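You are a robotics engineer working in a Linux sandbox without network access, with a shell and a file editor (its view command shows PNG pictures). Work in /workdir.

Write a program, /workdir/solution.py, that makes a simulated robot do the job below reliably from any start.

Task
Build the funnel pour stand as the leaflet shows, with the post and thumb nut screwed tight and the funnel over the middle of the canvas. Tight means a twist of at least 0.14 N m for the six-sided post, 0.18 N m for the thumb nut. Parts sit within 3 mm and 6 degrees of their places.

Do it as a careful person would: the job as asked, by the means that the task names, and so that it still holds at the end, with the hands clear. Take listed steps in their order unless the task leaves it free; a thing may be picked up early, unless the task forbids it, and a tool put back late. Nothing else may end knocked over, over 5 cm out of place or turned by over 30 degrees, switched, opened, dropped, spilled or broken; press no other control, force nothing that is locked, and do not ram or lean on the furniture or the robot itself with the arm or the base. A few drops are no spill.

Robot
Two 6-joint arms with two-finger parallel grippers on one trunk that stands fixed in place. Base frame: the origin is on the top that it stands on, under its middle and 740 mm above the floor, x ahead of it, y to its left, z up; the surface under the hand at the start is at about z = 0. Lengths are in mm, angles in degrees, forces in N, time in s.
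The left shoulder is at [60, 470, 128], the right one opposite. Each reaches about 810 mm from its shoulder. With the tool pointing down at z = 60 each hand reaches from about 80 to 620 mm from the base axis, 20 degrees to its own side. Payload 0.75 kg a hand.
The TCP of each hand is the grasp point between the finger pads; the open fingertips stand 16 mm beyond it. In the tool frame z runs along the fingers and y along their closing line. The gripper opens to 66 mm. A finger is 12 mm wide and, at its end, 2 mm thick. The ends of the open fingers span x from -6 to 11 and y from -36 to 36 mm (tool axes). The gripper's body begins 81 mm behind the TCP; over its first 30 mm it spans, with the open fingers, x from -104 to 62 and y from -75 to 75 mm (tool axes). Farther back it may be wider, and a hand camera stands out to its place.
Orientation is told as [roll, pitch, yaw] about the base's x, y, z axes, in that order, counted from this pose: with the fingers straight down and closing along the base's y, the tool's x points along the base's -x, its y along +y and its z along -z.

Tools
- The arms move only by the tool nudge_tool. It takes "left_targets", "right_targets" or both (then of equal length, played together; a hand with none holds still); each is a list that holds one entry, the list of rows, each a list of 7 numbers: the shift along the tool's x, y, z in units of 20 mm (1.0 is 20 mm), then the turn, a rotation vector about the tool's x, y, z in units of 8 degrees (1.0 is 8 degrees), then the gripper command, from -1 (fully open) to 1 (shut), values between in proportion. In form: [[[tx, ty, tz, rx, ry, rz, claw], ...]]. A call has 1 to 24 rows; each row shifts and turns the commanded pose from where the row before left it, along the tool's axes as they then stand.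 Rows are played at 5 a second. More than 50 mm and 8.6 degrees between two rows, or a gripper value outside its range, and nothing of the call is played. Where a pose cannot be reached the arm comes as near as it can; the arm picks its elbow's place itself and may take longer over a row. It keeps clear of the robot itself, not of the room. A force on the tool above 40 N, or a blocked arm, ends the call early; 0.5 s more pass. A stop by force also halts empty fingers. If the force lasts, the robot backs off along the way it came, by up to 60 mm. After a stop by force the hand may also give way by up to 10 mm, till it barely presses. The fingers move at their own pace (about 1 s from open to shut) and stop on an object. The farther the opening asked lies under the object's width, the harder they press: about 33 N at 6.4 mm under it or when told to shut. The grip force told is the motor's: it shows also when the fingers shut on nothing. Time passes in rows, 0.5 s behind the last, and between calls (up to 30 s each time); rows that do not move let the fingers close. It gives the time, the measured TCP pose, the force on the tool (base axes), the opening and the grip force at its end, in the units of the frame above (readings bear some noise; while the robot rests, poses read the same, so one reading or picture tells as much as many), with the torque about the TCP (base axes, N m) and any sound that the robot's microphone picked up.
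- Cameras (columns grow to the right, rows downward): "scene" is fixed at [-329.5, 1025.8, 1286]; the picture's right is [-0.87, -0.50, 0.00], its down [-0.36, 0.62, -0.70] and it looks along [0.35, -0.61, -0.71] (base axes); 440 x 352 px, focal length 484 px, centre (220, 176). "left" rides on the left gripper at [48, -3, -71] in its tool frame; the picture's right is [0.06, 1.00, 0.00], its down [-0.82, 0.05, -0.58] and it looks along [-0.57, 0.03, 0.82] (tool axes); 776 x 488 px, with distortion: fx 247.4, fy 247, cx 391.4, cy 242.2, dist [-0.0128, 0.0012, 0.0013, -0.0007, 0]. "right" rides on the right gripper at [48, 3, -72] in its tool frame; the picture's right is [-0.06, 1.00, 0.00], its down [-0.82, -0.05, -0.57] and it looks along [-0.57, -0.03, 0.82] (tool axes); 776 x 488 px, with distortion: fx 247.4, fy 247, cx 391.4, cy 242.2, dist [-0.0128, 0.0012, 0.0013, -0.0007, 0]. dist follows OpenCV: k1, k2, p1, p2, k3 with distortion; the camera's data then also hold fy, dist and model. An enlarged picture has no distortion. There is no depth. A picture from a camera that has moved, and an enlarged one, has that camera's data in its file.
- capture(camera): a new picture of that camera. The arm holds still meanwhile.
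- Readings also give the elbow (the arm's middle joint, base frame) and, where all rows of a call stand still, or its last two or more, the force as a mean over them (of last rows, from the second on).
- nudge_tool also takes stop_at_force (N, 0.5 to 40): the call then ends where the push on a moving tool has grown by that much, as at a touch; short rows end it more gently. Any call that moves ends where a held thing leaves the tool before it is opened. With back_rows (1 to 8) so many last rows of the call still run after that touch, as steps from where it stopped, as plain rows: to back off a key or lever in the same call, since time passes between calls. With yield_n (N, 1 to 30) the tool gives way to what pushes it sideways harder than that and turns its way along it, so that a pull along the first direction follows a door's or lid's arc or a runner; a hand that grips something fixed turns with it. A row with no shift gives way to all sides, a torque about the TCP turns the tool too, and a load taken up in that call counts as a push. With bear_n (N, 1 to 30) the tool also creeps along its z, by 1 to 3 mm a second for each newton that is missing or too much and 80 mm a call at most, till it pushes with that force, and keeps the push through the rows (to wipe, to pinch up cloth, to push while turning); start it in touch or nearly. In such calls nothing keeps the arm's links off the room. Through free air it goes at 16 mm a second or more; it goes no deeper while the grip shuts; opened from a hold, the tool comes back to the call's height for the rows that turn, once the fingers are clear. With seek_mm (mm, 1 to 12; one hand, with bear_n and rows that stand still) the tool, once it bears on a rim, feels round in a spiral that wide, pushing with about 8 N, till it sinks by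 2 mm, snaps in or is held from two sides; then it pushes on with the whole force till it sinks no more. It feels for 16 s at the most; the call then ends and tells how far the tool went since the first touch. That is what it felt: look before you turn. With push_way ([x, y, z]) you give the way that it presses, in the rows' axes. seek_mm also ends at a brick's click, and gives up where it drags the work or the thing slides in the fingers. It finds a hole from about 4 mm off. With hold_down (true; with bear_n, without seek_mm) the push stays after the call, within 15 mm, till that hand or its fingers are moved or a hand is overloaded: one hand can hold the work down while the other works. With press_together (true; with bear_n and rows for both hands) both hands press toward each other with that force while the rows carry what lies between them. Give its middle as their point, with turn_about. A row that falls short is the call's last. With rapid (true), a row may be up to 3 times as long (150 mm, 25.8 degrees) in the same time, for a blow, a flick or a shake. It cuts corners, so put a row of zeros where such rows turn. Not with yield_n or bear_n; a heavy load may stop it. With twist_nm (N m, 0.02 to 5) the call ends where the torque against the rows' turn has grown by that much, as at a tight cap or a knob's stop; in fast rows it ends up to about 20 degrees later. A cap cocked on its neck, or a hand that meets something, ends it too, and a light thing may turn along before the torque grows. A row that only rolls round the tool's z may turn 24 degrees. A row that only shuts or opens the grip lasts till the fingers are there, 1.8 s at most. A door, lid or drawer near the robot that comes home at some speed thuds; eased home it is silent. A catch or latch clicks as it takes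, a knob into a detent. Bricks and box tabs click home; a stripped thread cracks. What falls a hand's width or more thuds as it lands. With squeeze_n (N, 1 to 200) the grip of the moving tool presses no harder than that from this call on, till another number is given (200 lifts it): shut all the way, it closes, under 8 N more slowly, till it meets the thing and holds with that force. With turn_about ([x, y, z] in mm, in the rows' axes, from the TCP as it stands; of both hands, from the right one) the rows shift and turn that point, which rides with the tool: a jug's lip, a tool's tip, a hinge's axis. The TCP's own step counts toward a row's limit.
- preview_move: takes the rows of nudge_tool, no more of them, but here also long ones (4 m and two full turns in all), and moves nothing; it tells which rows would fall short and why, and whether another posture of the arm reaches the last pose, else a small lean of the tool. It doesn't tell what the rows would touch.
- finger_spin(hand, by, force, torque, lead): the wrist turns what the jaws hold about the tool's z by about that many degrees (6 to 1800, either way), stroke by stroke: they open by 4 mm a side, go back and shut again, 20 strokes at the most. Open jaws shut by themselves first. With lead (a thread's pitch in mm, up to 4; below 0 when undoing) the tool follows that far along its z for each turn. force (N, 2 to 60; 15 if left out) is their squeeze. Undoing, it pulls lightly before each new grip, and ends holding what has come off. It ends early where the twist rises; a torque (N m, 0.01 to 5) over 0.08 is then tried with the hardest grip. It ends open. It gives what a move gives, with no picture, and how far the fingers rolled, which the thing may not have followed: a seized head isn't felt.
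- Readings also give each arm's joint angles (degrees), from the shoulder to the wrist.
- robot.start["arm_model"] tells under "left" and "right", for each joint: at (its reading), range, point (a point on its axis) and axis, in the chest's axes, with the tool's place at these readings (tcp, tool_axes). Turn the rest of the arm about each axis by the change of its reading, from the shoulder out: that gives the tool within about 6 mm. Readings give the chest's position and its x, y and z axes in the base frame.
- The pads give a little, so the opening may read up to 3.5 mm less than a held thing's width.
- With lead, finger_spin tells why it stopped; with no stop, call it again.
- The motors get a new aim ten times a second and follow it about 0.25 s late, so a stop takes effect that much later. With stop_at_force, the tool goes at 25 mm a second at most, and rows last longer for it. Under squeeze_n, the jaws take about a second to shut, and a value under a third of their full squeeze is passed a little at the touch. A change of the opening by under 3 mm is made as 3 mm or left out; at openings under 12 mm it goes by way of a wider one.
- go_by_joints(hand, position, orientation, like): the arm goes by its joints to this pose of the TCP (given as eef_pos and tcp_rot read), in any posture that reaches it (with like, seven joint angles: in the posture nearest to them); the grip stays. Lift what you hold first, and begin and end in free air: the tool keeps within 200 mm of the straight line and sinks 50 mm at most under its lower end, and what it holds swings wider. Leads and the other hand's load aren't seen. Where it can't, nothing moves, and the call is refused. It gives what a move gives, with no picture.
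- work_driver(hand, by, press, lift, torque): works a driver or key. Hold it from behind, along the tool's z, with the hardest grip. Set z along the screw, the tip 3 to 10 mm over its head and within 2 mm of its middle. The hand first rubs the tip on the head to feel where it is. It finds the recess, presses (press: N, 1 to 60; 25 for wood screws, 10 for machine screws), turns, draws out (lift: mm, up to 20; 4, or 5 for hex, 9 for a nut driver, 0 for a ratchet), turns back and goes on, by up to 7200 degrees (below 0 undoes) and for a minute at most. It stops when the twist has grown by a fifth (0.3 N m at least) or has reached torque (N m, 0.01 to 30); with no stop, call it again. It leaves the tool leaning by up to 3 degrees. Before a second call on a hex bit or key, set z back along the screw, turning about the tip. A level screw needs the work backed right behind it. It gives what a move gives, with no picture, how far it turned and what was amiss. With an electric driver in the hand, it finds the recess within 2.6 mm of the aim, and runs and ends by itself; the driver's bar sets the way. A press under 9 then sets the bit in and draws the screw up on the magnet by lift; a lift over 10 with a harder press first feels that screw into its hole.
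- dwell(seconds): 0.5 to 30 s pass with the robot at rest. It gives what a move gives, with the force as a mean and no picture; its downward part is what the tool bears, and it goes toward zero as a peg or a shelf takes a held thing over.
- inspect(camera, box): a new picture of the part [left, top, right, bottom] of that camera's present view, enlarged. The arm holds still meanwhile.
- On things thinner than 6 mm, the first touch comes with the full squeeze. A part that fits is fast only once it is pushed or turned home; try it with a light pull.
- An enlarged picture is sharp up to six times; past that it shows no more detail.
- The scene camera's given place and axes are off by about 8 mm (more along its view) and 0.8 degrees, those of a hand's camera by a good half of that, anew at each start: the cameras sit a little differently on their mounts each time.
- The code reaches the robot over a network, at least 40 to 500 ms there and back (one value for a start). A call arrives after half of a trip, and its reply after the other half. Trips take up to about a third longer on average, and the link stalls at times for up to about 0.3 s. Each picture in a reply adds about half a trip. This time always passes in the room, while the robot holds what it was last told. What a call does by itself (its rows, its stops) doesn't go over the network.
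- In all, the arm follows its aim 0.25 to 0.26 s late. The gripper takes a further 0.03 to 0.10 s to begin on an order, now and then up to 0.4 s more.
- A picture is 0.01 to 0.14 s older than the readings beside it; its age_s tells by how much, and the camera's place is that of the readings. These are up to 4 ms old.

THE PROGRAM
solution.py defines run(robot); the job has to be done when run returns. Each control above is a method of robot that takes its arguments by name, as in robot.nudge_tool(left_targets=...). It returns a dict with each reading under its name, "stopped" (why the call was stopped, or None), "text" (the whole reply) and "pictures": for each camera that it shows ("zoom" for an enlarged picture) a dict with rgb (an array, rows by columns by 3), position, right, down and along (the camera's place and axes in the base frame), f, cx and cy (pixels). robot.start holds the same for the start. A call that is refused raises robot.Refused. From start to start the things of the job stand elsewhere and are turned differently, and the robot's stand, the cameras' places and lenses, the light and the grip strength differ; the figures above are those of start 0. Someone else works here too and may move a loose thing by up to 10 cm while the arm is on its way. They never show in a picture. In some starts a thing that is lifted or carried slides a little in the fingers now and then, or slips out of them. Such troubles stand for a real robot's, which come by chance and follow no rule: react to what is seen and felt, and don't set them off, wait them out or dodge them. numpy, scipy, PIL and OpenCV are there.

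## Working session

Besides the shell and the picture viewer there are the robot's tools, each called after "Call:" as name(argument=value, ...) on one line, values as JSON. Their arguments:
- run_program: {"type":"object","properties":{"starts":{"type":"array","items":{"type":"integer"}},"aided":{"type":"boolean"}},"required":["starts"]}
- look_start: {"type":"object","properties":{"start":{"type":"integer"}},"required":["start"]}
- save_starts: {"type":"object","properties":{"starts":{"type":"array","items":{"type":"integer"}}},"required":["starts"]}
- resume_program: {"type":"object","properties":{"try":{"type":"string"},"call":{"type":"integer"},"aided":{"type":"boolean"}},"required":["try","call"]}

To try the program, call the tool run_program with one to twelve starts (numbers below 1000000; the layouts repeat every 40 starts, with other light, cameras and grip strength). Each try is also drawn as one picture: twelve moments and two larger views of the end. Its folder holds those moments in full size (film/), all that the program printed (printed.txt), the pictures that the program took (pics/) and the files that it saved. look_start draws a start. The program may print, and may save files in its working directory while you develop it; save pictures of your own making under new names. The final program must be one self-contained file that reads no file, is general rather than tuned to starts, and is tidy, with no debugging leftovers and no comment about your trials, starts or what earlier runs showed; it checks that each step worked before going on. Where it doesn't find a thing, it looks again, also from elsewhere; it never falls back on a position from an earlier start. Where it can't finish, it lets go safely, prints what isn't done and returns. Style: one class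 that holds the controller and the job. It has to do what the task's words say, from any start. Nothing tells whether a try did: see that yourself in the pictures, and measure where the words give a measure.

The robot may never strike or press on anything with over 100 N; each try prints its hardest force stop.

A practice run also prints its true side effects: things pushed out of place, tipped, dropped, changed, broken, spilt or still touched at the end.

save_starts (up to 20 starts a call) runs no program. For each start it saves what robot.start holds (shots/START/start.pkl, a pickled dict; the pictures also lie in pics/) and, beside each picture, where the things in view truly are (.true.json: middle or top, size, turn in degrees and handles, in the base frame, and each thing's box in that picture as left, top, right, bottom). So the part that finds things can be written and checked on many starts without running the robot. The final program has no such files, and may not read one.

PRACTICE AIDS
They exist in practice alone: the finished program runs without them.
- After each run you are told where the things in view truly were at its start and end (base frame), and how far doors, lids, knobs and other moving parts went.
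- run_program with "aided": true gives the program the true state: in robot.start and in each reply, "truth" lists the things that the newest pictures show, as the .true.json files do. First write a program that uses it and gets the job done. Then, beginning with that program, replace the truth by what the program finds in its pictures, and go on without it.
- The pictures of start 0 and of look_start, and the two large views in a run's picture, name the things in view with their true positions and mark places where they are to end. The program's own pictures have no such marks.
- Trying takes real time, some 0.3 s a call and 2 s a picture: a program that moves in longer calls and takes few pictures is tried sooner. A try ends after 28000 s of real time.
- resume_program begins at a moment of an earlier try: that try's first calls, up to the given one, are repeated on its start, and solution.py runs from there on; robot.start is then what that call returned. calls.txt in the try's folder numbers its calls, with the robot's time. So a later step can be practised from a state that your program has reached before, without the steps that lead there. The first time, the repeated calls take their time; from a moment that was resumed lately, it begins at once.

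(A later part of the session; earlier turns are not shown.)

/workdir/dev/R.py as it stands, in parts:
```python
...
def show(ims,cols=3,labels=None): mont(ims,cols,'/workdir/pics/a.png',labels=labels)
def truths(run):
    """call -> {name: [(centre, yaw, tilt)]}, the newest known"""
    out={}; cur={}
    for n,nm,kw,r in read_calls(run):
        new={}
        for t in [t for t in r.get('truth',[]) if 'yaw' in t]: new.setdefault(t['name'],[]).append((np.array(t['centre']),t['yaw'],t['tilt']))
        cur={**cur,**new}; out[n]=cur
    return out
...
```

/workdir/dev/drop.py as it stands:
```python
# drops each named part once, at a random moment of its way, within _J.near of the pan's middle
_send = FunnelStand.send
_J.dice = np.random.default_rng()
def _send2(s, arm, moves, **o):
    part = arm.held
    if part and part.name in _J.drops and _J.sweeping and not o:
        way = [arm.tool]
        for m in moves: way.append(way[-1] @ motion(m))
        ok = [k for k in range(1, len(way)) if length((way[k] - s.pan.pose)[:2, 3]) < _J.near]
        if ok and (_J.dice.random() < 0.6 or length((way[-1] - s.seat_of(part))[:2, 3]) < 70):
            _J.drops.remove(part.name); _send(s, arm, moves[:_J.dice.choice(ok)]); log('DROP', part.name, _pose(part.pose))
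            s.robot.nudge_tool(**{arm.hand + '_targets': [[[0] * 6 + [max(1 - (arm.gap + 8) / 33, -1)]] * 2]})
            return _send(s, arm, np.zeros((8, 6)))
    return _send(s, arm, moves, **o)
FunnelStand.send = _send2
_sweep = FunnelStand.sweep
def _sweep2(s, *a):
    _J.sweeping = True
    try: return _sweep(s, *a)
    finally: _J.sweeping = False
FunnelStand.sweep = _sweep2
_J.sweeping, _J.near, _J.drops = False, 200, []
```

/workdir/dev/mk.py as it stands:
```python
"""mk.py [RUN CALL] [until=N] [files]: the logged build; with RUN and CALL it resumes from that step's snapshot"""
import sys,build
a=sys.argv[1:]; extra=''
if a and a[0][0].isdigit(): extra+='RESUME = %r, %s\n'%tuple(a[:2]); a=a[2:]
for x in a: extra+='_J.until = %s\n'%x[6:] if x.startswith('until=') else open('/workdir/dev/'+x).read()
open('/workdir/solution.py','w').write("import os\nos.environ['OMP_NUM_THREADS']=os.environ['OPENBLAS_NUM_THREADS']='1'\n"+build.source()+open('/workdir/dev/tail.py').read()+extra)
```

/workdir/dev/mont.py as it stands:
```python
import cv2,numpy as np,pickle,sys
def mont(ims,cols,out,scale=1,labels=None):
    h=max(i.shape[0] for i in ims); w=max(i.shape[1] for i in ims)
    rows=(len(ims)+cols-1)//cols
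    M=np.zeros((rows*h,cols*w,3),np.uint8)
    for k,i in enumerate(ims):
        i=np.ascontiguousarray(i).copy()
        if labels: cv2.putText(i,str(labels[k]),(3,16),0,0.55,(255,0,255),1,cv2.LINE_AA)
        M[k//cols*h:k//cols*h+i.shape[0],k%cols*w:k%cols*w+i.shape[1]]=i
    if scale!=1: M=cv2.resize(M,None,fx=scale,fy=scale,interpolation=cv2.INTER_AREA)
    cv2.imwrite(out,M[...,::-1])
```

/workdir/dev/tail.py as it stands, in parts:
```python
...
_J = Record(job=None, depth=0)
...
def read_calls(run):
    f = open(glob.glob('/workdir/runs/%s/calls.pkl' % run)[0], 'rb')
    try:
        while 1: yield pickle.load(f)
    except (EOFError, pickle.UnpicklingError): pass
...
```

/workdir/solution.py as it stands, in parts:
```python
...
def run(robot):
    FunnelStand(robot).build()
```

```bash
cd /workdir; diff -r src_044 src
```

```text
diff -r src_044/a_geometry.py src/a_geometry.py
213a214,221
> def pole_distance(arm, q):
>     """How near the forearm comes to the axis of the trunk's pole, which leans back."""
>     waist, upper, fore = RAD * np.array([q[..., 0], q[..., 1] + arm.crank, q[..., 1] + q[..., 2]])[..., None]
>     out, up = (arm.links[0] * f(upper) + arm.links[1] * steps(0.6, 1, 0.1) * f(fore) for f in (np.sin, np.cos))
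>     x, y, z = arm.shoulder
>     return np.hypot(0.95 * (x + out * np.cos(waist)) + 0.31 * (z + up - 90), y + out * np.sin(waist)).min(-1)
> 
> 
215c223
<     """Degrees left before a joint's limit, the stretched elbow or the straight wrist."""
---
>     """Degrees left before a joint's limit, the stretched elbow, the straight wrist or the trunk's pole."""
218c226,227
<     return np.minimum(ends, np.minimum(bend - 15, q[..., 4] - 10))
---
>     pole = np.minimum(pole_distance(arm, q), pole_distance(arm, q + arm.offsets))
>     return np.minimum.reduce([ends, bend - 15, q[..., 4] - 10, (pole - 80) / 1.5])
diff -r src_044/c_parts.py src/c_parts.py
94c94
<     height, depth, spin, tilt = grid(heights, depths, steps(0, 345, 15), steps(-120, 120, 7.5)).reshape(-1, 4).T
---
>     height, depth, spin, tilt = grid(heights, depths, steps(0, 345, 15), steps(-172.5, 180, 7.5)).reshape(-1, 4).T
106,108c106,108
<     "nut": make_grip(28.5, 200, [10], [9, 12], 5, (0, 90)),
<     "funnel": make_grip(55.5, 20, [62], [6, 10], 25, (68,)),
<     "divider": make_grip(14, 200, [36], [8], 21, (0,), 90),
---
>     "nut": make_grip(28.5, 200, [10, 7], [9, 12], 5, (0, 90)),
>     "funnel": make_grip(55.5, 20, [62], [6, 10], 25, (68, 90)),
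>     "divider": make_grip(14, 200, [36], [8, 12], 21, (0,), 90),
diff -r src_044/f_plan.py src/f_plan.py
229,230c229,230
< def rests_at(thing, spot, arm):
<     """Poses in which a part can be left at the spot: standing, or lying with its top toward the arm."""
---
> def rests_at(thing, spot, arm, tilts):
>     """Poses at these tilts in which a part can be left at the spot; if it lies, with its top toward the arm."""
232c232
<             for tilt in GRIPS[thing.name].rests for yaw in ((0, -70, 70) if tilt else (0,))]
---
>             for tilt in tilts for yaw in ((0, -70, 70) if tilt else (0,))]
236c236,239
<     """The best first move toward the seat: straight onto it, or to a rest where the part can be grasped anew."""
---
>     """The best first move toward the seat: straight onto it, or to a rest where the part can be grasped anew.
> 
>     An overturned part that can't be righted where it lies is first brought to a free spot.
>     """
242c245,250
<     best = transfer(arms, thing.pose, seat, GRIPS[thing.name].mouth)
---
>     def moves_to(spot, tilts):
>         arm = min(arms, key=lambda arm: length(arm.shoulder - spot))
>         return filter(None, (transfer([arm], thing.pose, rest, 0) for rest in rests_at(thing, spot, arm, tilts)))
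> 
>     grip, tilt = GRIPS[thing.name], angle(thing.pose[:3, 2], Z)
>     best = transfer(arms, thing.pose, seat, grip.mouth)
245,249c253,256
<     for spot in free_spots(scene, middle_of(thing), thing.shape.radius, 5):
<         arm = min(arms, key=lambda arm: length(arm.shoulder - spot))
<         for rest in rests_at(thing, spot, arm):
<             first = transfer([arm], thing.pose, rest, 0)
<             then = first and transfer(arms, rest, seat, GRIPS[thing.name].mouth)
---
>     spots = free_spots(scene, middle_of(thing), thing.shape.radius, 5)
>     for spot in spots:
>         for first in moves_to(spot, grip.rests):
>             then = transfer(arms, first.seat, seat, grip.mouth)
255c262
<     return best
---
>     return best or tilt > 100 and best_plan(move for spot in spots[1:] for move in moves_to(spot, [tilt]))
260c267
<     part, wide = arm.held, GRIPS[arm.held.name].wide
---
>     part, grip = arm.held, GRIPS[arm.held.name]
262,263c269,270
<         rests = np.vstack([turn_about(spot, Z, yaw) @ rests_at(part, spot, arm) for yaw in steps(0, 330, 30)])
<         rests = (rests[:, None] @ turn(Z, steps(0, 330, 30))).reshape(-1, 4, 4)
---
>         rests = turn_about(spot, Z, steps(0, 330, 30))[:, None] @ rests_at(part, spot, arm, grip.rests)
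>         rests = (rests[:, :, None] @ turn(Z, steps(0, 330, 30))).reshape(-1, 4, 4)
266c273
<                            lambda k: crowding(scene, wide, shift(3 * Z) @ places[k], places[k] @ BACK))
---
>                            lambda k: crowding(scene, grip.wide, shift(3 * Z) @ places[k], places[k] @ BACK))
402a410,416
> 
> 
> def plan_knob_pinch(arm, scene, pose, way):
>     """A stance at the divider's knob from which the closing fingers shift it by that way."""
>     spin, lean = grid(steps(0, 345, 15), steps(-30, 30, 15)).reshape(-1, 2).T
>     tools = shift(pose[:3, 3] + way + 36 * Z) @ turn(Z, heading(way) + 90 + spin) @ turn(Y, lean) @ DOWN @ shift(-8 * Z)
>     return plan_shove([arm], scene, tools, np.eye(4), 30, (wrap(spin, 180) / 15) ** 2)
diff -r src_044/m_control.py src/m_control.py
488a489,496
>     def take_stance(self, plan, within):
>         arm = check(plan, "there is no room for the hand").arm
>         self.travel(arm, plan.tool @ BACK)
>         self.set_gap(arm, plan.gap)
>         self.settle(arm, plan.tool @ shift(-20 * Z), 1.2)
>         self.glide(arm, plan.tool, 6)
>         self.settle(arm, plan.tool, within)
> 
495,500c503,504
<         arm, goal = check(plan, "there is no room for the hand").arm, plan.move @ plan.tool
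<         self.travel(arm, plan.tool @ BACK)
<         self.set_gap(arm, plan.gap)
<         self.settle(arm, plan.tool @ shift(-20 * Z), 1.2)
<         self.glide(arm, plan.tool, 6)
<         self.settle(arm, plan.tool, 1.5)
---
>         self.take_stance(plan, 1.5)
>         arm, goal = plan.arm, plan.move @ plan.tool
769a774,781
>     def shift_divider(self, divider, way):
>         """Shifts the divider within its play in the funnel, by closing the fingers where its knob belongs."""
>         plan = plan_knob_pinch(self.arm_for(middle_of(divider)), self.scene(divider), divider.pose, way)
>         self.take_stance(plan, 0.6)
>         self.set_gap(plan.arm, 0, 15)
>         self.set_gap(plan.arm, plan.gap)
>         self.back_off(plan.arm)
> 
771a784
>         divider = self.named("divider")
773,774c786,794
<         self.turn_ring(0, 1)
<         self.install(self.named("divider"))
---
>         for slack in steps(2, 3, 0.2):
>             self.turn_ring(0, 1)
>             self.install(divider)
>             self.gauge(divider)
>             way = (apply(self.pan.pose, MIDDLE) - divider.pose[:3, 3]) * [1, 1, 0]
>             if length(way) < slack:
>                 return
>             self.shift_divider(divider, way)
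>         raise Setback("the divider won't come to its place")
```

```bash
cd /workdir/dev; cat > h2.py <<'E'
_J.near = 330
_J.drops = [str(n) for n in _J.dice.choice(['riser', 'post', 'sleeve', 'ring arm', 'nut', 'funnel', 'divider'], 2, replace=False)]
E
cp -r ../src ../src_048; python3 mk.py drop.py h2.py
```

```text
(no output)
```

Call:
run_program(starts=[250,251,252,253,254,255], aided=true)

```text
start 250: the program ran to its end; ended at 2243 s after 1158 calls; force stops 0; side effects: none; picture: runs/049_start250/film.png
truly, at the start (base frame, mm): drip pan middle [382.0, 69.0, 11.0], turned -92.0 degrees; canvas riser middle [363.0, 217.0, 21.0], turned 117.0 degrees; canvas riser middle [455.0, 354.0, 21.0], turned 90.0 degrees; canvas riser middle [397.0, 282.0, 21.0], turned -9.0 degrees; canvas riser middle [445.0, 273.0, 21.0], turned -142.0 degrees; small canvas middle [325.0, 325.0, 49.0], turned -90.0 degrees; spacer sleeve middle [431.0, -85.0, 9.0], turned -4.0 degrees; ring arm middle [331.0, -284.0, 16.0], turned -107.0 degrees; pouring funnel middle [485.0, -121.0, 43.0], turned 166.0 degrees; funnel divider middle [279.0, -113.0, 28.0], turned 61.0 degrees; six-sided post middle [432.0, -303.0, 82.0], turned 83.0 degrees; thumb nut middle [241.0, -183.0, 14.0], turned 128.0 degrees; riser board middle [365.0, 325.0, 21.0], turned -90.0 degrees; funnel board middle [351.0, -213.0, 31.0], turned -97.0 degrees; funnel stand leaflet middle [635.0, 60.0, 133.0], turned -90.0 degrees
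truly, at the end (base frame, mm): drip pan middle [188.0, 33.0, 11.0], turned -87.0 degrees; canvas riser middle [131.0, -31.0, 23.0], turned 61.0 degrees; canvas riser middle [203.0, -27.0, 23.0], turned -172.0 degrees; small canvas middle [164.0, 31.0, 46.0], turned 93.0 degrees; spacer sleeve middle [268.0, 37.0, 101.0], turned 100.0 degrees; ring arm middle [208.0, 34.0, 136.0], turned -87.0 degrees; pouring funnel middle [164.0, 31.0, 121.0], turned -172.0 degrees; funnel divider middle [164.0, 31.0, 159.0], turned 93.0 degrees; six-sided post middle [268.0, 38.0, 84.0], turned -146.0 degrees; thumb nut middle [268.0, 38.0, 154.0], turned -84.0 degrees; red painting t-shirt middle [306.0, -479.0, 35.0], its own corners (two of the hem, then the upper outer ends) [[246.0, -503.0, 1.0], [297.0, -456.0, 1.0], [412.0, -490.0, 1.0], [330.0, -518.0, 1.0]], the middle of its top edge [322.0, -500.0, 77.0], 17% lying open; riser board middle [365.0, 325.0, 21.0], turned -90.0 degrees; funnel board middle [350.0, -213.0, 31.0], turned -97.0 degrees; yellow towel middle [335.0, 586.0, 22.0], its own corners [[279.0, 630.0, 1.0], [241.0, 546.0, 28.0], [267.0, 519.0, 1.0], [475.0, 524.0, 3.0]], 28% lying open
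Setback: the right hand lost its hold
Setback: the right hand lost its hold
The stand is built.

start 251: the program ran to its end; ended at 3915 s after 1150 calls; force stops 0; side effects: none; picture: runs/049_start251/film.png
truly, at the start (base frame, mm): drip pan middle [306.0, 15.0, 11.0], turned -97.0 degrees; canvas riser middle [451.0, 393.0, 21.0], turned -143.0 degrees; canvas riser middle [464.0, 308.0, 21.0], turned 131.0 degrees; canvas riser middle [420.0, 204.0, 21.0], turned -171.0 degrees; canvas riser middle [406.0, 245.0, 21.0], turned -70.0 degrees; small canvas middle [333.0, 277.0, 49.0], turned -84.0 degrees; spacer sleeve middle [521.0, -332.0, 9.0], turned 88.0 degrees; ring arm middle [346.0, -323.0, 16.0], turned -149.0 degrees; pouring funnel middle [497.0, -228.0, 37.0], turned 4.0 degrees; funnel divider middle [372.0, -165.0, 28.0], turned -64.0 degrees; six-sided post middle [455.0, -335.0, 82.0], turned 90.0 degrees; thumb nut middle [198.0, -229.0, 8.0], turned 43.0 degrees; funnel board middle [365.0, -255.0, 31.0], turned -90.0 degrees; riser board middle [373.0, 281.0, 21.0], turned -84.0 degrees; funnel stand leaflet middle [626.0, 29.0, 133.0], turned -90.0 degrees; red painting t-shirt middle [306.0, -529.0, 35.0], its own corners (two of the hem, then the upper outer ends) [[246.0, -553.0, 1.0], [297.0, -506.0, 1.0], [412.0, -540.0, 1.0], [330.0, -568.0, 1.0]], the middle of its top edge [322.0, -550.0, 77.0], 17% lying open
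truly, at the end (base frame, mm): drip pan middle [205.0, -18.0, 11.0], turned -93.0 degrees; canvas riser middle [213.0, -79.0, 23.0], turned -147.0 degrees; canvas riser middle [219.0, 41.0, 23.0], turned 80.0 degrees; canvas riser middle [147.0, 45.0, 23.0], turned 135.0 degrees; canvas riser middle [141.0, -75.0, 23.0], turned 10.0 degrees; small canvas middle [166.0, -14.0, 46.0], turned 87.0 degrees; spacer sleeve middle [521.0, -332.0, 9.0], turned 88.0 degrees; ring arm middle [343.0, -323.0, 16.0], turned -150.0 degrees; pouring funnel middle [497.0, -228.0, 37.0], turned 4.0 degrees; funnel divider middle [371.0, -166.0, 28.0], turned -64.0 degrees; six-sided post middle [232.0, -31.0, 51.0], turned -145.0 degrees; thumb nut middle [198.0, -229.0, 8.0], turned 43.0 degrees; riser board middle [373.0, 281.0, 21.0], turned -84.0 degrees; red painting t-shirt middle [306.0, -529.0, 35.0], its own corners (two of the hem, then the upper outer ends) [[246.0, -553.0, 1.0], [297.0, -506.0, 1.0], [412.0, -540.0, 1.0], [330.0, -568.0, 1.0]], the middle of its top edge [322.0, -550.0, 77.0], 17% lying open; funnel board middle [363.0, -256.0, 31.0], turned -91.0 degrees; yellow towel middle [335.0, 536.0, 22.0], its own corners [[279.0, 580.0, 1.0], [241.0, 496.0, 28.0], [267.0, 469.0, 1.0], [475.0, 474.0, 3.0]], 28% lying open
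Setback: the right hand lost its hold
Setback: the post isn't to be found
Setback: the post isn't to be found
Setback: the post isn't to be found
Setback: the post isn't to be found
Setback: the post isn't to be found
Setback: the post isn't to be found
Setback: the post isn't to be found
Not done: the post, the sleeve, the ring arm, the thumb nut, the ring arm's turn, the funnel, the divider, the last check

start 252: the program ran to its end; ended at 2311 s after 1018 calls; force stops 0; side effects: none; picture: runs/049_start252/film.png
truly, at the start (base frame, mm): drip pan middle [308.0, -38.0, 11.0], turned 99.0 degrees; canvas riser middle [458.0, 292.0, 21.0], turned -124.0 degrees; canvas riser middle [402.0, 182.0, 21.0], turned 53.0 degrees; canvas riser middle [455.0, 151.0, 21.0], turned 116.0 degrees; canvas riser middle [262.0, 171.0, 21.0], turned 175.0 degrees; small canvas middle [325.0, 225.0, 49.0], turned -90.0 degrees; spacer sleeve middle [517.0, -340.0, 9.0], turned -94.0 degrees; ring arm middle [331.0, -395.0, 16.0], turned -113.0 degrees; pouring funnel middle [440.0, -245.0, 49.0], turned 90.0 degrees; funnel divider middle [360.0, -297.0, 28.0], turned 113.0 degrees; six-sided post middle [455.0, -385.0, 82.0], turned 90.0 degrees; thumb nut middle [284.0, -290.0, 14.0], turned 61.0 degrees; funnel board middle [365.0, -305.0, 31.0], turned -90.0 degrees; riser board middle [365.0, 225.0, 21.0], turned -90.0 degrees; funnel stand leaflet middle [634.0, -52.0, 133.0], turned -92.0 degrees; red painting t-shirt middle [306.0, -579.0, 35.0], its own corners (two of the hem, then the upper outer ends) [[246.0, -603.0, 1.0], [297.0, -556.0, 1.0], [412.0, -590.0, 1.0], [330.0, -618.0, 1.0]], the middle of its top edge [322.0, -600.0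, 77.0], 17% lying open
truly, at the end (base frame, mm): drip pan middle [259.0, -4.0, 11.0], turned 91.0 degrees; canvas riser middle [249.0, -63.0, 23.0], turned -54.0 degrees; canvas riser middle [321.0, -63.0, 23.0], turned -171.0 degrees; canvas riser middle [248.0, 56.0, 23.0], turned -163.0 degrees; small canvas middle [284.0, -4.0, 46.0], turned 91.0 degrees; spacer sleeve middle [179.0, -4.0, 101.0], turned 9.0 degrees; ring arm middle [239.0, -3.0, 136.0], turned 91.0 degrees; pouring funnel middle [284.0, -2.0, 121.0], turned -119.0 degrees; funnel divider middle [284.0, -1.0, 159.0], turned -89.0 degrees; six-sided post middle [179.0, -5.0, 84.0], turned 151.0 degrees; thumb nut middle [179.0, -5.0, 154.0], turned -56.0 degrees; yellow towel middle [335.0, 486.0, 22.0], its own corners [[279.0, 530.0, 1.0], [241.0, 446.0, 28.0], [267.0, 419.0, 1.0], [475.0, 424.0, 3.0]], 28% lying open; funnel board middle [364.0, -305.0, 31.0], turned -90.0 degrees; riser board middle [365.0, 225.0, 21.0], turned -90.0 degrees; red painting t-shirt middle [306.0, -579.0, 35.0], its own corners (two of the hem, then the upper outer ends) [[246.0, -603.0, 1.0], [297.0, -556.0, 1.0], [412.0, -590.0, 1.0], [330.0, -618.0, 1.0]], the middle of its top edge [322.0, -600.0, 77.0], 17% lying open
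Setback: the right hand lost its hold
Setback: there is no free way
Setback: the nut has moved
Setback: the right hand lost its hold
The stand is built.

start 253: the program ran to its end; ended at 1619 s after 929 calls; force stops 0; side effects: none; picture: runs/049_start253/film.png
truly, at the start (base frame, mm): drip pan middle [319.0, 18.0, 11.0], turned 95.0 degrees; canvas riser middle [390.0, 252.0, 21.0], turned 50.0 degrees; canvas riser middle [405.0, 304.0, 21.0], turned 90.0 degrees; canvas riser middle [404.0, 175.0, 21.0], turned 89.0 degrees; canvas riser middle [242.0, 185.0, 21.0], turned 170.0 degrees; small canvas middle [275.0, 275.0, 49.0], turned -90.0 degrees; spacer sleeve middle [375.0, -154.0, 31.0], turned 50.0 degrees; ring arm middle [285.0, -300.0, 16.0], turned -90.0 degrees; pouring funnel middle [155.0, -178.0, 20.0], turned -81.0 degrees; funnel divider middle [284.0, -205.0, 28.0], turned 160.0 degrees; six-sided post middle [405.0, -335.0, 82.0], turned 90.0 degrees; thumb nut middle [206.0, -242.0, 14.0], turned 102.0 degrees; funnel board middle [315.0, -255.0, 31.0], turned -90.0 degrees; riser board middle [315.0, 275.0, 21.0], turned -90.0 degrees; funnel stand leaflet middle [575.0, -48.0, 133.0], turned -89.0 degrees; red painting t-shirt middle [256.0, -529.0, 35.0], its own corners (two of the hem, then the upper outer ends) [[196.0, -553.0, 1.0], [247.0, -506.0, 1.0], [362.0, -540.0, 1.0], [280.0, -568.0, 1.0]], the middle of its top edge [272.0, -550.0, 77.0], 17% lying open
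truly, at the end (base frame, mm): drip pan middle [262.0, 5.0, 11.0], turned 103.0 degrees; canvas riser middle [238.0, 61.0, 23.0], turned 112.0 degrees; canvas riser middle [334.0, -39.0, 23.0], turned -10.0 degrees; canvas riser middle [265.0, -55.0, 23.0], turned 149.0 degrees; canvas riser middle [308.0, 77.0, 23.0], turned 23.0 degrees; small canvas middle [286.0, 11.0, 46.0], turned 103.0 degrees; spacer sleeve middle [184.0, -12.0, 101.0], turned 84.0 degrees; ring arm middle [242.0, 2.0, 136.0], turned 104.0 degrees; pouring funnel middle [287.0, 11.0, 121.0], turned 162.0 degrees; funnel divider middle [285.0, 12.0, 158.0], turned 101.0 degrees; six-sided post middle [184.0, -13.0, 84.0], turned -17.0 degrees; thumb nut middle [184.0, -13.0, 154.0], turned -127.0 degrees; riser board middle [315.0, 275.0, 21.0], turned -90.0 degrees; red painting t-shirt middle [256.0, -529.0, 35.0], its own corners (two of the hem, then the upper outer ends) [[196.0, -553.0, 1.0], [247.0, -506.0, 1.0], [362.0, -540.0, 1.0], [280.0, -568.0, 1.0]], the middle of its top edge [272.0, -550.0, 77.0], 17% lying open; funnel board middle [314.0, -255.0, 31.0], turned -90.0 degrees; yellow towel middle [285.0, 536.0, 22.0], its own corners [[229.0, 580.0, 1.0], [191.0, 496.0, 28.0], [217.0, 469.0, 1.0], [425.0, 474.0, 3.0]], 28% lying open
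Setback: the right hand lost its hold
Setback: the right hand lost its hold
The stand is built.

start 254: the program ran to its end; ended at 4418 s after 1303 calls; force stops 0; side effects: none; picture: runs/049_start254/film.png
truly, at the start (base frame, mm): drip pan middle [349.0, 12.0, 11.0], turned -90.0 degrees; canvas riser middle [398.0, 230.0, 21.0], turned -35.0 degrees; canvas riser middle [451.0, 332.0, 21.0], turned 7.0 degrees; canvas riser middle [272.0, 189.0, 21.0], turned 15.0 degrees; canvas riser middle [379.0, 155.0, 19.0], turned 41.0 degrees; small canvas middle [329.0, 276.0, 49.0], turned -93.0 degrees; spacer sleeve middle [454.0, -261.0, 31.0], turned -101.0 degrees; ring arm middle [380.0, -334.0, 16.0], turned -1.0 degrees; pouring funnel middle [470.0, -130.0, 23.0], turned 43.0 degrees; funnel divider middle [329.0, -189.0, 28.0], turned -106.0 degrees; six-sided post middle [455.0, -335.0, 82.0], turned 90.0 degrees; thumb nut middle [187.0, -192.0, 8.0], turned -171.0 degrees; funnel board middle [365.0, -255.0, 31.0], turned -90.0 degrees; riser board middle [369.0, 275.0, 21.0], turned -93.0 degrees; funnel stand leaflet middle [640.0, 0.0, 133.0], turned -92.0 degrees; red painting t-shirt middle [306.0, -529.0, 35.0], its own corners (two of the hem, then the upper outer ends) [[246.0, -553.0, 1.0], [297.0, -506.0, 1.0], [412.0, -540.0, 1.0], [330.0, -568.0, 1.0]], the middle of its top edge [322.0, -550.0, 77.0], 17% lying open
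truly, at the end (base frame, mm): drip pan middle [195.0, -14.0, 11.0], turned -95.0 degrees; canvas riser middle [139.0, 51.0, 23.0], turned 62.0 degrees; canvas riser middle [211.0, 45.0, 23.0], turned 170.0 degrees; canvas riser middle [128.0, -68.0, 23.0], turned -128.0 degrees; canvas riser middle [200.0, -74.0, 23.0], turned 55.0 degrees; small canvas middle [131.0, -8.0, 51.0], turned 89.0 degrees; spacer sleeve middle [453.0, -262.0, 31.0], turned -101.0 degrees; ring arm middle [378.0, -335.0, 16.0], turned -1.0 degrees; pouring funnel middle [465.0, -128.0, 23.0], turned 18.0 degrees; funnel divider middle [328.0, -189.0, 28.0], turned -106.0 degrees; six-sided post middle [201.0, 1.0, 42.0], turned 141.0 degrees; thumb nut middle [187.0, -192.0, 8.0], turned -171.0 degrees; red painting t-shirt middle [306.0, -529.0, 35.0], its own corners (two of the hem, then the upper outer ends) [[246.0, -553.0, 1.0], [297.0, -506.0, 1.0], [412.0, -540.0, 1.0], [330.0, -568.0, 1.0]], the middle of its top edge [322.0, -550.0, 77.0], 17% lying open; riser board middle [369.0, 274.0, 21.0], turned -93.0 degrees; funnel board middle [364.0, -255.0, 31.0], turned -90.0 degrees; yellow towel middle [335.0, 536.0, 22.0], its own corners [[279.0, 580.0, 1.0], [241.0, 496.0, 28.0], [267.0, 469.0, 1.0], [475.0, 474.0, 3.0]], 28% lying open
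Setback: the right hand lost its hold
Setback: the post isn't to be found
Setback: the post isn't to be found
Setback: the post isn't to be found
Setback: the post isn't to be found
Setback: the post isn't to be found
Setback: the post isn't to be found
Setback: the post isn't to be found
Not done: the post, the sleeve, the ring arm, the thumb nut, the ring arm's turn, the funnel, the divider, the last check

start 255: the program ran to its end; ended at 1709 s after 995 calls; force stops 0; side effects: none; picture: runs/049_start255/film.png
truly, at the start (base frame, mm): drip pan middle [301.0, 17.0, 11.0], turned -93.0 degrees; canvas riser middle [404.0, 405.0, 15.0], turned 123.0 degrees; canvas riser middle [405.0, 304.0, 21.0], turned 90.0 degrees; canvas riser middle [405.0, 246.0, 21.0], turned 90.0 degrees; canvas riser middle [250.0, 166.0, 21.0], turned 174.0 degrees; small canvas middle [275.0, 275.0, 49.0], turned -90.0 degrees; spacer sleeve middle [468.0, -313.0, 9.0], turned -100.0 degrees; ring arm middle [285.0, -300.0, 16.0], turned -90.0 degrees; pouring funnel middle [390.0, -195.0, 49.0], turned 90.0 degrees; funnel divider middle [203.0, -137.0, 26.0], turned 113.0 degrees; six-sided post middle [405.0, -335.0, 82.0], turned 90.0 degrees; thumb nut middle [202.0, -240.0, 14.0], turned -174.0 degrees; funnel board middle [315.0, -255.0, 31.0], turned -90.0 degrees; riser board middle [315.0, 275.0, 21.0], turned -90.0 degrees; funnel stand leaflet middle [571.0, 11.0, 133.0], turned -87.0 degrees; red painting t-shirt middle [256.0, -529.0, 35.0], its own corners (two of the hem, then the upper outer ends) [[196.0, -553.0, 1.0], [247.0, -506.0, 1.0], [362.0, -540.0, 1.0], [280.0, -568.0, 1.0]], the middle of its top edge [272.0, -550.0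, 77.0], 17% lying open
truly, at the end (base frame, mm): drip pan middle [218.0, 7.0, 11.0], turned -109.0 degrees; canvas riser middle [180.0, 83.0, 23.0], turned -76.0 degrees; canvas riser middle [209.0, -54.0, 23.0], turned -39.0 degrees; canvas riser middle [248.0, 59.0, 23.0], turned -80.0 degrees; canvas riser middle [141.0, -31.0, 23.0], turned 13.0 degrees; small canvas middle [194.0, 14.0, 46.0], turned 71.0 degrees; spacer sleeve middle [294.0, -19.0, 101.0], turned 59.0 degrees; ring arm middle [237.0, 0.0, 136.0], turned -108.0 degrees; pouring funnel middle [195.0, 14.0, 121.0], turned 177.0 degrees; funnel divider middle [194.0, 14.0, 158.0], turned 71.0 degrees; six-sided post middle [294.0, -19.0, 84.0], turned -34.0 degrees; thumb nut middle [294.0, -19.0, 154.0], turned -57.0 degrees; riser board middle [315.0, 275.0, 21.0], turned -90.0 degrees; red painting t-shirt middle [256.0, -529.0, 35.0], its own corners (two of the hem, then the upper outer ends) [[196.0, -553.0, 1.0], [247.0, -506.0, 1.0], [362.0, -540.0, 1.0], [280.0, -568.0, 1.0]], the middle of its top edge [272.0, -550.0, 77.0], 17% lying open; funnel board middle [313.0, -255.0, 31.0], turned -90.0 degrees; yellow towel middle [285.0, 536.0, 22.0], its own corners [[229.0, 580.0, 1.0], [191.0, 496.0, 28.0], [217.0, 469.0, 1.0], [425.0, 474.0, 3.0]], 28% lying open
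Setback: the right hand lost its hold
The stand is built.
```

```bash
cd /workdir; cp solution_044.py solution.py; cd dev; for s in 251 254; do grep -A22 DROP ../runs/049_start$s/out.txt | cut -c1-130; done; python3 - <<'E'
from R import *
ims=[];lab=[]
for run in('049_start251','049_start254'):
    n0=[int(l[1:].split()[0]) for l in open('/workdir/runs/%s/out.txt'%run) if 'DROP' in l][0]
    T=truths(run); print(run,T[max(T)]['six-sided post'],T[max(T)]['small canvas'])
    k=0
    for n,nm,kw,r in read_calls(run):
        if n>n0 and nm=='capture' and k<3:
            k+=1; im=cv2.imread('/workdir/runs/%s/p/%d.png'%(run,n))[40:400,150:630]; ims.append(im); lab.append('%s %d'%(run[-3:],n))
show(ims,3,lab)
E
```

```text
#401      DROP post [302.1 -45.5  98.1] t0 h107
#403      SETBACK the right hand lost its hold
#403  recover
#410    track_pan True [196.2 -19.5   0.4] t0 h-93 0.63/0.59 
#414    track_pan True [198.2 -19.5  -0.4] t0 h-93 0.71/0.92 
#414    gauge canvas [ -2.7 -14.    1.   -0.6] 0.86 
#422    track_pan True [197.1 -19.6   1.4] t0 h-93 0.64/0.68 
#422    find post [242.7   5.6  75.6] t82 h116 0.33/0.31 (3s)
#422    find post [244.6   3.7  77. ] t79 h126 0.31/0.27 (4s)
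#422    find post [294.6 -38.8   6.6] t1 h41 0.47/0.15 (4s)
#422    search post
#431      find post [ 249.5 -131.    65. ] t91 h174 0.17/0.06 (4s)
#431      find post [301.  -63.9  19. ] t91 h179 0.34/0.18 
#441      find post [ 304.6 -247.6   65.4] t91 h87 0.17/0.15 (4s)
#441      find post [309.8  22.8  10.6] t91 h-1 0.35/0.08 
#450      find post [124.6 -95.8  58.8] t88 h176 0.16/0.09 (4s)
#450      find post [ 300.2 -145.7   14.7] t92 h-92 0.35/-0.04 
#460      find post [256.3 227.7  15.3] t90 h100 0.19/0.21 (3s)
#460      find post [474.9 182.7  11.8] t90 h-85 0.25/0.09 
#469      find post [268.  -35.2  15.8] t7 h-175 0.25/0.07 (3s)
#469      find post [135.4 102.9  12.2] t90 h84 0.33/-0.08 
#479      find post [ 403.9 -296.8   66.3] t89 h-99 0.16/0.14 (3s)
#479      find post [ 365.9 -482.    11. ] t88 h-177 0.26/-0.03 
#438      DROP post [272.8 -25.5  96.5] t0 h55
#440      SETBACK the right hand lost its hold
#440  recover
#447    track_pan True [196.5 -17.3  -0.5] t0 h-96 0.66/0.67 
#451    track_pan True [197.6 -16.4  -0. ] t0 h-96 0.64/0.68 
#459    track_pan True [197.6 -16.5  -0. ] t0 h-96 0.64/0.69 
#459    find canvas [130.6  -9.7  44.2] t18 h89 0.81/0.42 
#459    gauge canvas [   0.   -42.3    6.1 -173. ] 0.64 (4s)
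#467    track_pan True [197.3 -17.7   0.2] t0 h-96 0.62/0.78 
#467    find post [293.3   2.7  60.6] t89 h-9 0.26/0.10 (3s)
#467    find post [ 289.8 -134.7   19.8] t91 h177 0.26/0.18 (4s)
#467    find post [ 228.2 -116.1   18.2] t90 h-92 0.30/0.07 (3s)
#467    search post
#476      find post [245.3 175.7  13.8] t92 h85 0.28/0.27 (4s)
#476      find post [291.9 -67.9  18. ] t90 h173 0.31/0.16 
#485      find post [ 194.2 -115.4   18.8] t89 h87 0.29/0.07 (3s)
#485      find post [ 131.7 -114.8   17.8] t90 h84 0.33/0.06 
#494      find post [278.9 -29.   16.4] t1 h17 0.29/0.01 (3s)
#494      find post [307.1 -71.6  13.7] t90 h-7 0.39/-0.13 
#504      find post [269.  -24.7  12.4] t1 h165 0.26/0.06 (3s)
#504      find post [169.4 105.6  17.6] t92 h84 0.42/-0.12 
#513      find post [291.7 -54.4  17. ] t90 h171 0.26/0.17 (3s)
#513      find post [318.6  86.3  10.8] t88 h-100 0.35/-0.09 
049_start251 [(array([232., -31.,  51.]), -145.0, 64)] [(array([166., -14.,  46.]), 87.0, 0)]
049_start254 [(array([201.,   1.,  42.]), 141.0, 72)] [(array([131.,  -8.,  51.]), 89.0, 18)]
```

View /workdir/pics/a.png

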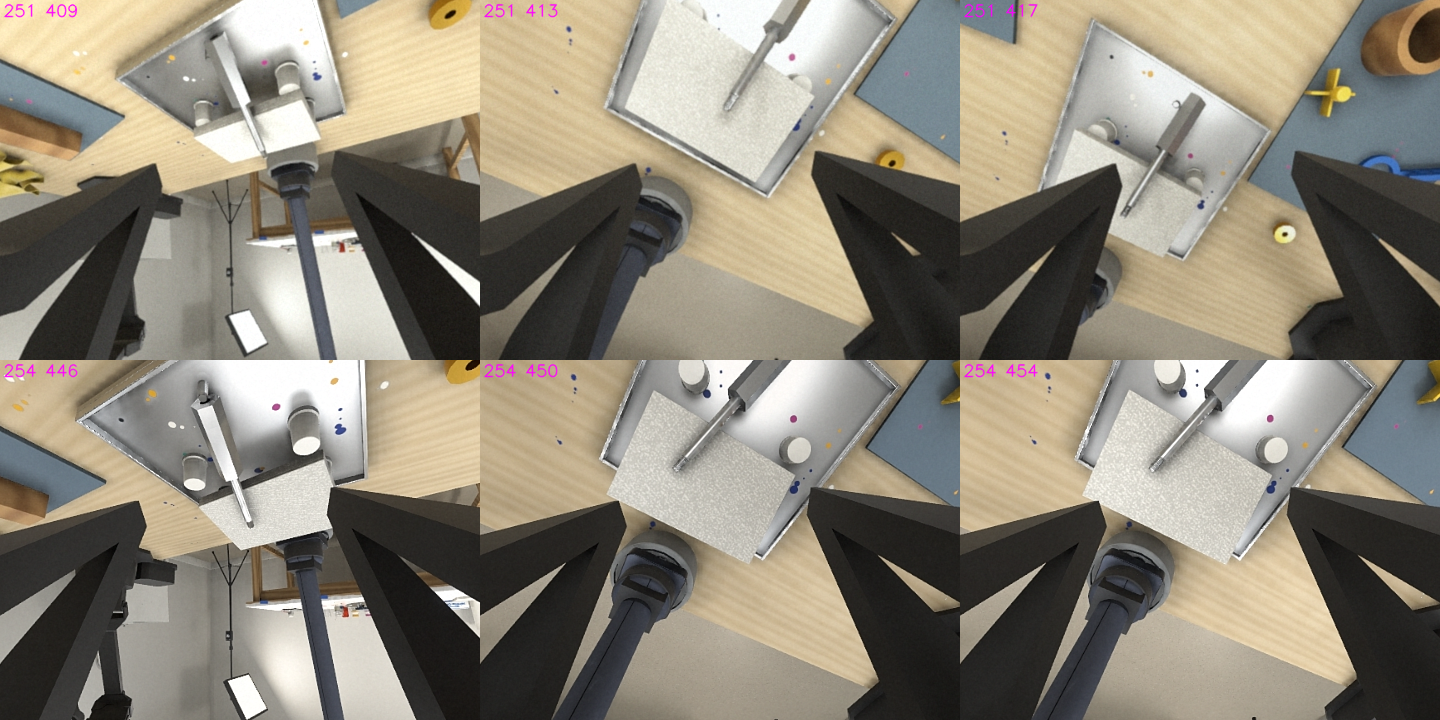

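```bash
cd /workdir; cat src/e_find.py
```

```text
# ---------------------------------------------------------------- finding things

FLAT = (30, 30, 0.01, 0.01, 0.01, 8)


def votes_for(colour, points, views, blockers=()):
    """How well each point shows a colour, on average over the views that see it; 0.3 where none does."""
    flat = points.reshape(-1, 3)
    total, count = np.full(len(flat), 0.15), np.full(len(flat), 0.5)
    for view in views:
        seen = in_sight(view, flat, blockers)
        total[seen] += likeness(view, sample(view, project(view, flat[seen])), colour)
        count += seen
    return (total / count).reshape(points.shape[:-1])


def likely_spots(name, views, blockers, area, level, count):
    """The places in an area (x and y ranges) at that level where the thing's colour stands out at its size."""
    kind = KINDS[name]
    cell, radius = np.clip(kind.shape.radius / 6, 4, 15), kind.shape.radius
    tops = [apply(pose, kind.shape.corners)[:, 2].max() for pose in kind.rests[0]]
    spots = grid(*(steps(low - radius, high + radius, cell) for low, high in area), np.linspace(9, 0.8 * max(tops), 4))
    plan = votes_for(kind.colour, spots + level * Z, views, blockers).max(-1) ** 2
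    inner, outer = (ndimage.gaussian_filter(plan, share * radius / cell) for share in (0.4, 1.2))
    spots = spots[:, :, 0] * [1, 1, 0] + level * Z
    inside = (abs(spots[..., :2] - np.mean(area, 1)) <= np.ptp(area, 1) / 2 + cell / 2).all(-1)
    score = np.where(inside, inner - 0.7 * outer, 0)
    peaks = (score == ndimage.maximum_filter(score, 1 + 2 * int(0.6 * radius / cell))) & (score > 0.02)
    return spots[peaks][np.argsort(-score[peaks])[:count]]


def likely_poses(name, views, blockers, spot):
    """For each way that the thing can rest, its best pose near the spot, with a score; the best first."""
    kind = KINDS[name]
    cell, radius = max(2.5, kind.shape.radius / 18), kind.shape.radius
    outer = hull(kind.shape.corners)
    halo = skin_points(outer, 2 * cell)
    halo += 2.5 * cell * unit(halo - outer.middle)
    skin, halo = (p[np.random.default_rng(0).permutation(len(p))[:150]] for p in (kind.skin, halo))
    probes = np.vstack([skin, halo])
    signs = np.r_[np.full(len(skin), 1 / len(skin)), np.full(len(halo), -0.6 / len(halo))]
    cells = [np.round([apply(pose, probes) / cell for pose in poses]).astype(int) for poses in kind.rests]
    wide, slack = max(abs(c[..., :2]).max() for c in cells), int(0.45 * radius / cell) + 2
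    side = np.arange(-wide - slack, wide + slack + 1)
    volume = votes_for(kind.colour, spot + cell * grid(side, side, np.arange(max(c[..., 2].max() for c in cells) + 1)),
                       views, blockers)
    moves = grid(*[np.arange(-slack, slack + 1)] * 2, [0]).reshape(-1, 3)
    strides, found = np.array(volume.strides) // volume.itemsize, []
    for poses, places in zip(kind.rests, cells):
        index = np.maximum(places + [wide + slack, wide + slack, 0], 0) @ strides
        scores = np.array([volume.ravel()[index + move @ strides] @ signs for move in moves])
        move, pose = np.unravel_index(scores.argmax(), scores.shape)
        found.append((scores.max(), shift(spot + cell * moves[move]) @ poses[pose]))
    return sorted(found, key=lambda pair: -pair[0])


def slope_view(view, blockers):
    """The view with the slopes of its brightness for colours, and with none where the blockers are."""
    light = cv2.GaussianBlur(log_colour(view.rgb.astype(np.float32))[..., 2], (0, 0), 0.8)
    slopes = np.dstack([*np.gradient(light)[::-1], 0 * light])
    for thing in [*finger_things(view.tool, view.gap), *blockers]:
        if thing.name != "pan":
            patch = cv2.convexHull(project(view, apply(thing.pose, thing.shape.corners)).round().astype(np.int32))
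            cv2.polylines(cv2.fillConvexPoly(slopes, patch, 0), [patch], True, 0, 5)
    slopes[[0, -1]] = slopes[:, [0, -1]] = 0
    return Record(**{**vars(view), "rgb": slopes})


def traced_poses(name, views, blockers, spots):
    """For a pale thing on pale ground: the few resting poses at the spots whose outlines run along most edges."""
    kind, centre, found = KINDS[name], spots.mean(0), []
    views = [slope_view(view, blockers) for view in views if view.focus[0] < 1.1 * view.arm.lens.focus[0]][:4]
    for tilt in kind.tilts:
        for yaw in np.arange(0, 360 if tilt % 180 else kind.period, 220 / kind.shape.radius):
            pose = resting(kind.shape, turn(Z, yaw) @ turn(Y, tilt) @ turn(Z, 30))
            scores = np.zeros(len(spots))
            for view in views:
                eye = apply(inverse(pose), view.eye - centre)
                points, across, _ = visible_edges(kind.shape, eye, kind.shape.radius / 6)
                points, across = apply(pose, points), across @ pose[:3, :3].T
                normals = unit(project(view, centre + points + across) - project(view, centre + points))
                slopes = sample(view, project(view, spots[:, None] + points))[..., :2]
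                scores += np.minimum(abs(dot(slopes, normals)) / 0.03, 1).mean(1)
            found.append((scores.max(), shift(spots[scores.argmax()]) @ pose))
    return [pose for _, pose in sorted(found, key=lambda pair: -pair[0])[:4]]


def traced_canvas(pose, view):
    """The pose, shifted and turned in its plane, in which all four sides of the canvas's top run along edges."""
    spots, found = grid(steps(-125, 125, 1), steps(-100, 100, 1), [16])[:, :, 0], []
    for turned in pose @ turn(Z, steps(-40, 40, 1)):
        plan, scores = sample(view, project(view, apply(turned, spots))), 1
        for axis, (half, span) in enumerate([(75, 100), (50, 150)]):
            edges = length(ndimage.uniform_filter1d(np.gradient(plan, axis=axis), 20, 1 - axis))
            edges = ndimage.uniform_filter1d(np.minimum(edges, 15), span, 1 - axis)
            scores = scores * np.roll(edges, half, axis) * np.roll(edges, -half, axis)
        scores, middles = scores[75:-75, 50:-50], spots[75:-75, 50:-50].reshape(-1, 3)
        found.append((scores.max(), turned @ shift(middles[scores.argmax()] * [1, 1, 0])))
    return max(found, key=lambda pair: pair[0])[1]


def best_turn(thing, pose, views, blockers):
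    """The pose, turned about its z to where the views show most of the thing's colour."""
    poses, core = pose @ turn(Z, steps(0, 355, 5)), thing.skin[::1 + len(thing.skin) // 60]
    return poses[votes_for(thing.colour, np.array([apply(p, core) for p in poses]), views, blockers).mean(1).argmax()]


def edge_match(thing, view, blockers, reach, colour=None):
    """The thing's outline in a view, how far off the edges lie (mm), how clear they are, and a pixel's size."""
    line = outline(view, thing, blockers)
    pixel = length(view.eye - middle_of(thing)) / view.focus[0]
    offsets, clear = edge_offsets(view, line, max(reach / pixel, 1.5), colour)
    line.wrench *= pixel
    return line, offsets * pixel, clear, pixel


def fit(thing, views, blockers, spread, reach=4, pivot=None):
    """Moves the thing onto its outline in the views: first by colour, then by any edge.

    The spread tells how unsure its place and turn are, about its middle or in the pivot's frame.
    The reach tells how far to search.
    """
    drift, spread = np.zeros(6), np.asarray(spread, float)
    coarse = [(size, thing.colour) for size in (25, 15, 10, 7, 5, 4, 3, 2) if size <= reach]
    for size, colour in coarse + [(size, None) for size in (2, 1.3, 0.8, 0.6) if size < reach + 1.5]:
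        centre, equations = shift(middle_of(thing)) if pivot is None else pivot, []
        for view in views:
            line, offsets, clear, pixel = edge_match(thing, view, blockers, size, colour)
            noise = max(size / 4, 0.4 * pixel)
            equations.append((line.wrench @ twists(centre) / noise, offsets / noise, 0.15 * clear))
        step = robust_step(equations, 1, drift, spread)
        thing.pose = centre @ motion(step) @ inverse(centre) @ thing.pose
        drift += step


def seek(thing, views, blockers, spread, pivot=None):
    """Tries many small moves within the spread, and fits the thing from the one that the views bear out best."""
    centre, spread = shift(middle_of(thing)) if pivot is None else pivot, np.asarray(spread, float)
    offsets, rows, marks = steps(-12, 12, 0.25), [], []
    for view in views:
        pixel = length(view.eye - middle_of(thing)) / view.focus[0]
        line = outline(view, thing, blockers, 2 / pixel)
        profile = profiles(view, line, offsets / pixel)
        strength = contrast(profile)
        peaks = np.minimum(strength, 1) * (strength == ndimage.maximum_filter1d(strength, 5))
        mark = np.minimum(6 * ndimage.gaussian_filter1d(peaks, 2.4), 1)
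        colour = likeness(view, profile[:, 1:-1], thing.colour) * line.limb[:, None]
        mark[:, 5:-5] += 0.5 * (colour[:, :-10] - colour[:, 10:])
        rows.append(line.wrench @ twists(centre) * pixel / 0.25)
        marks.append(mark)
    rows, marks = np.vstack(rows), np.vstack(marks)
    dice, moves = np.random.default_rng(0), np.zeros((1, 6))
    for share in (1, 0.4, 0.15):
        moves = np.vstack([moves, np.resize(moves, (3000, 6)) + share * spread * dice.normal(size=(3000, 6))])
        index = np.clip((moves @ rows.T + marks.shape[1] / 2).astype(int), 0, marks.shape[1] - 1)
        scores = marks[np.arange(len(marks)), index].sum(1) / (len(marks) + 10) - 0.005 * length(moves / spread) ** 2
        moves = moves[np.argsort(-scores)[:30]]
    thing.pose = centre @ motion(moves[0]) @ inverse(centre) @ thing.pose
    fit(thing, views, blockers, spread, 0, pivot)


def support(thing, views, blockers):
    """What share of the thing's edges the views show, and how well its colour fills just its silhouette."""
    edges, fills = [np.zeros(10)], [np.zeros(10)]
    for view in views:
        line, offsets, clear, pixel = edge_match(thing, view, blockers, 1)
        edges.append(np.sqrt(clear) * np.exp(-(offsets / max(0.6, 0.8 * pixel)) ** 2))
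        if thing.colour:
            limb, across = line.pixels[line.limb], max(1.2 / pixel, 1.5) * line.normals[line.limb]
            inner, outer = (likeness(view, sample(view, limb + way * across), thing.colour) for way in (-1, 1))
            fills.append(inner - outer)
    return np.concatenate(edges).mean(), np.concatenate(fills).mean()


def best_views(views, point, blockers, count=6):
    views = [view for view in views if in_sight(view, point + 12 * STAR, blockers).sum() > 1]
    return sorted(views, key=lambda view: length(view.eye - point) / view.focus[0])[:count]


def merit(thing):
    return 2 * thing.score[0] + thing.score[1]


def refit(thing, views, blockers, spread, reach=0):
    """A copy of the thing, with its support, fitted from its pose and from where its colour leads within the reach."""
    copies = [make_thing(thing.name, thing.pose) for _ in range(1 + (reach > 0))]
    for copy in copies[1:]:
        fit(copy, views, blockers, FLAT, reach)
    for copy in copies:
        seek(copy, views, blockers, spread)
        copy.score = support(copy, views, blockers)
    return max(copies, key=merit)


def find(name, views, blockers, scene, spots, poses=()):
    """The best match for a thing near the spots or at the poses, either way round; None if there is none."""
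    radius = KINDS[name].shape.radius

    def match(pose, close):
        thing = make_thing(name, pose)
        near = best_views(views, middle_of(thing), blockers)
        if near:
            if close:
                seek(thing, near, blockers, (2, 2, 2, 70 / radius, 70 / radius, 8 if name == "post" else 150 / radius))
            fit(thing, near, blockers, (8, 8, 4, 8, 8, 15), 0 if close else max(5, radius / 10))
            thing.score = support(thing, near, blockers)
        return near and thing

    def best(things):
        things = [thing for thing in things if thing and length(scene.walls - middle_of(thing)[:2]).min() > 10]
        return max(things, key=lambda thing: merit(thing) - max(sunk(scene, thing) - 1.5, 0) / 6, default=None)

    guesses = [guess for spot in spots for guess in likely_poses(name, views, blockers, spot)]
    guesses.sort(key=lambda guess: -guess[0])
    guesses = [pose for score, pose in guesses[:8] if score > max(0.15, 0.7 * guesses[0][0])]
    nudges = [(0 * X, 0), (X, 20), (-X, -20), (Y, 0), (-Y, 30)] if name == "post" else [(0 * X, 0)]
    found = best([match(shift(4 * way) @ pose @ turn(Z, spin), True) for pose in poses for way, spin in nudges]
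                 + [match(pose, False) for pose in [*poses, *guesses]])
    return best([found, match(found.pose @ found.flip, True)]) if found and name not in ("canvas", "sleeve") else found


def find_flat(name, views, blockers, area):
    """The rough pose of a large thing that lies flat in the area; the area's middle if nothing stands out."""
    spots = likely_spots(name, views, blockers, area, 0, 2)
    guesses = [guess for spot in spots for guess in likely_poses(name, views, blockers, spot)]
    return max(guesses, key=lambda guess: guess[0])[1] if guesses else shift([*np.mean(area, 1), 0])


def tidied(thing):
    """The thing's pose with a slight tilt taken out and, if it is round, with its x axis toward its tilt."""
    axis = thing.pose[:3, 2]
    pose = thing.pose
    if thing.name in ("riser", "sleeve", "nut", "funnel"):
        pose = shift(pose[:3, 3]) @ turn(Z, heading(axis)) @ turn(Y, angle(axis, Z))
    if angle(axis, Z) < 3:
        pose = shift(middle_of(thing)) @ swing(axis, Z) @ shift(-middle_of(thing)) @ pose
    return pose


def gone(thing, views, blockers):
    """Whether the views show that the thing isn't where it was."""
    core = apply(thing.pose, thing.skin[::1 + len(thing.skin) // 60])
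    return thing.name != "post" and votes_for(thing.colour, core, views, blockers).mean() < 0.09


def find_cloths(views):
    """Points that fill the cloths on the table, as far as the views let them be told from empty space."""
    spots = grid(steps(100, 620, 12), steps(-720, 720, 12), steps(6, 102, 12))
    filled = np.logical_and.accumulate(votes_for(COLOURS["cloth"], spots, views) > 0.65, axis=2)
    patches, count = ndimage.label(ndimage.binary_opening(filled[..., 0], np.ones((2, 2))))
    wide = np.isin(patches, np.flatnonzero(np.bincount(patches.ravel()) > 50)) & (patches > 0)
    return spots[filled & wide[..., None]]
```

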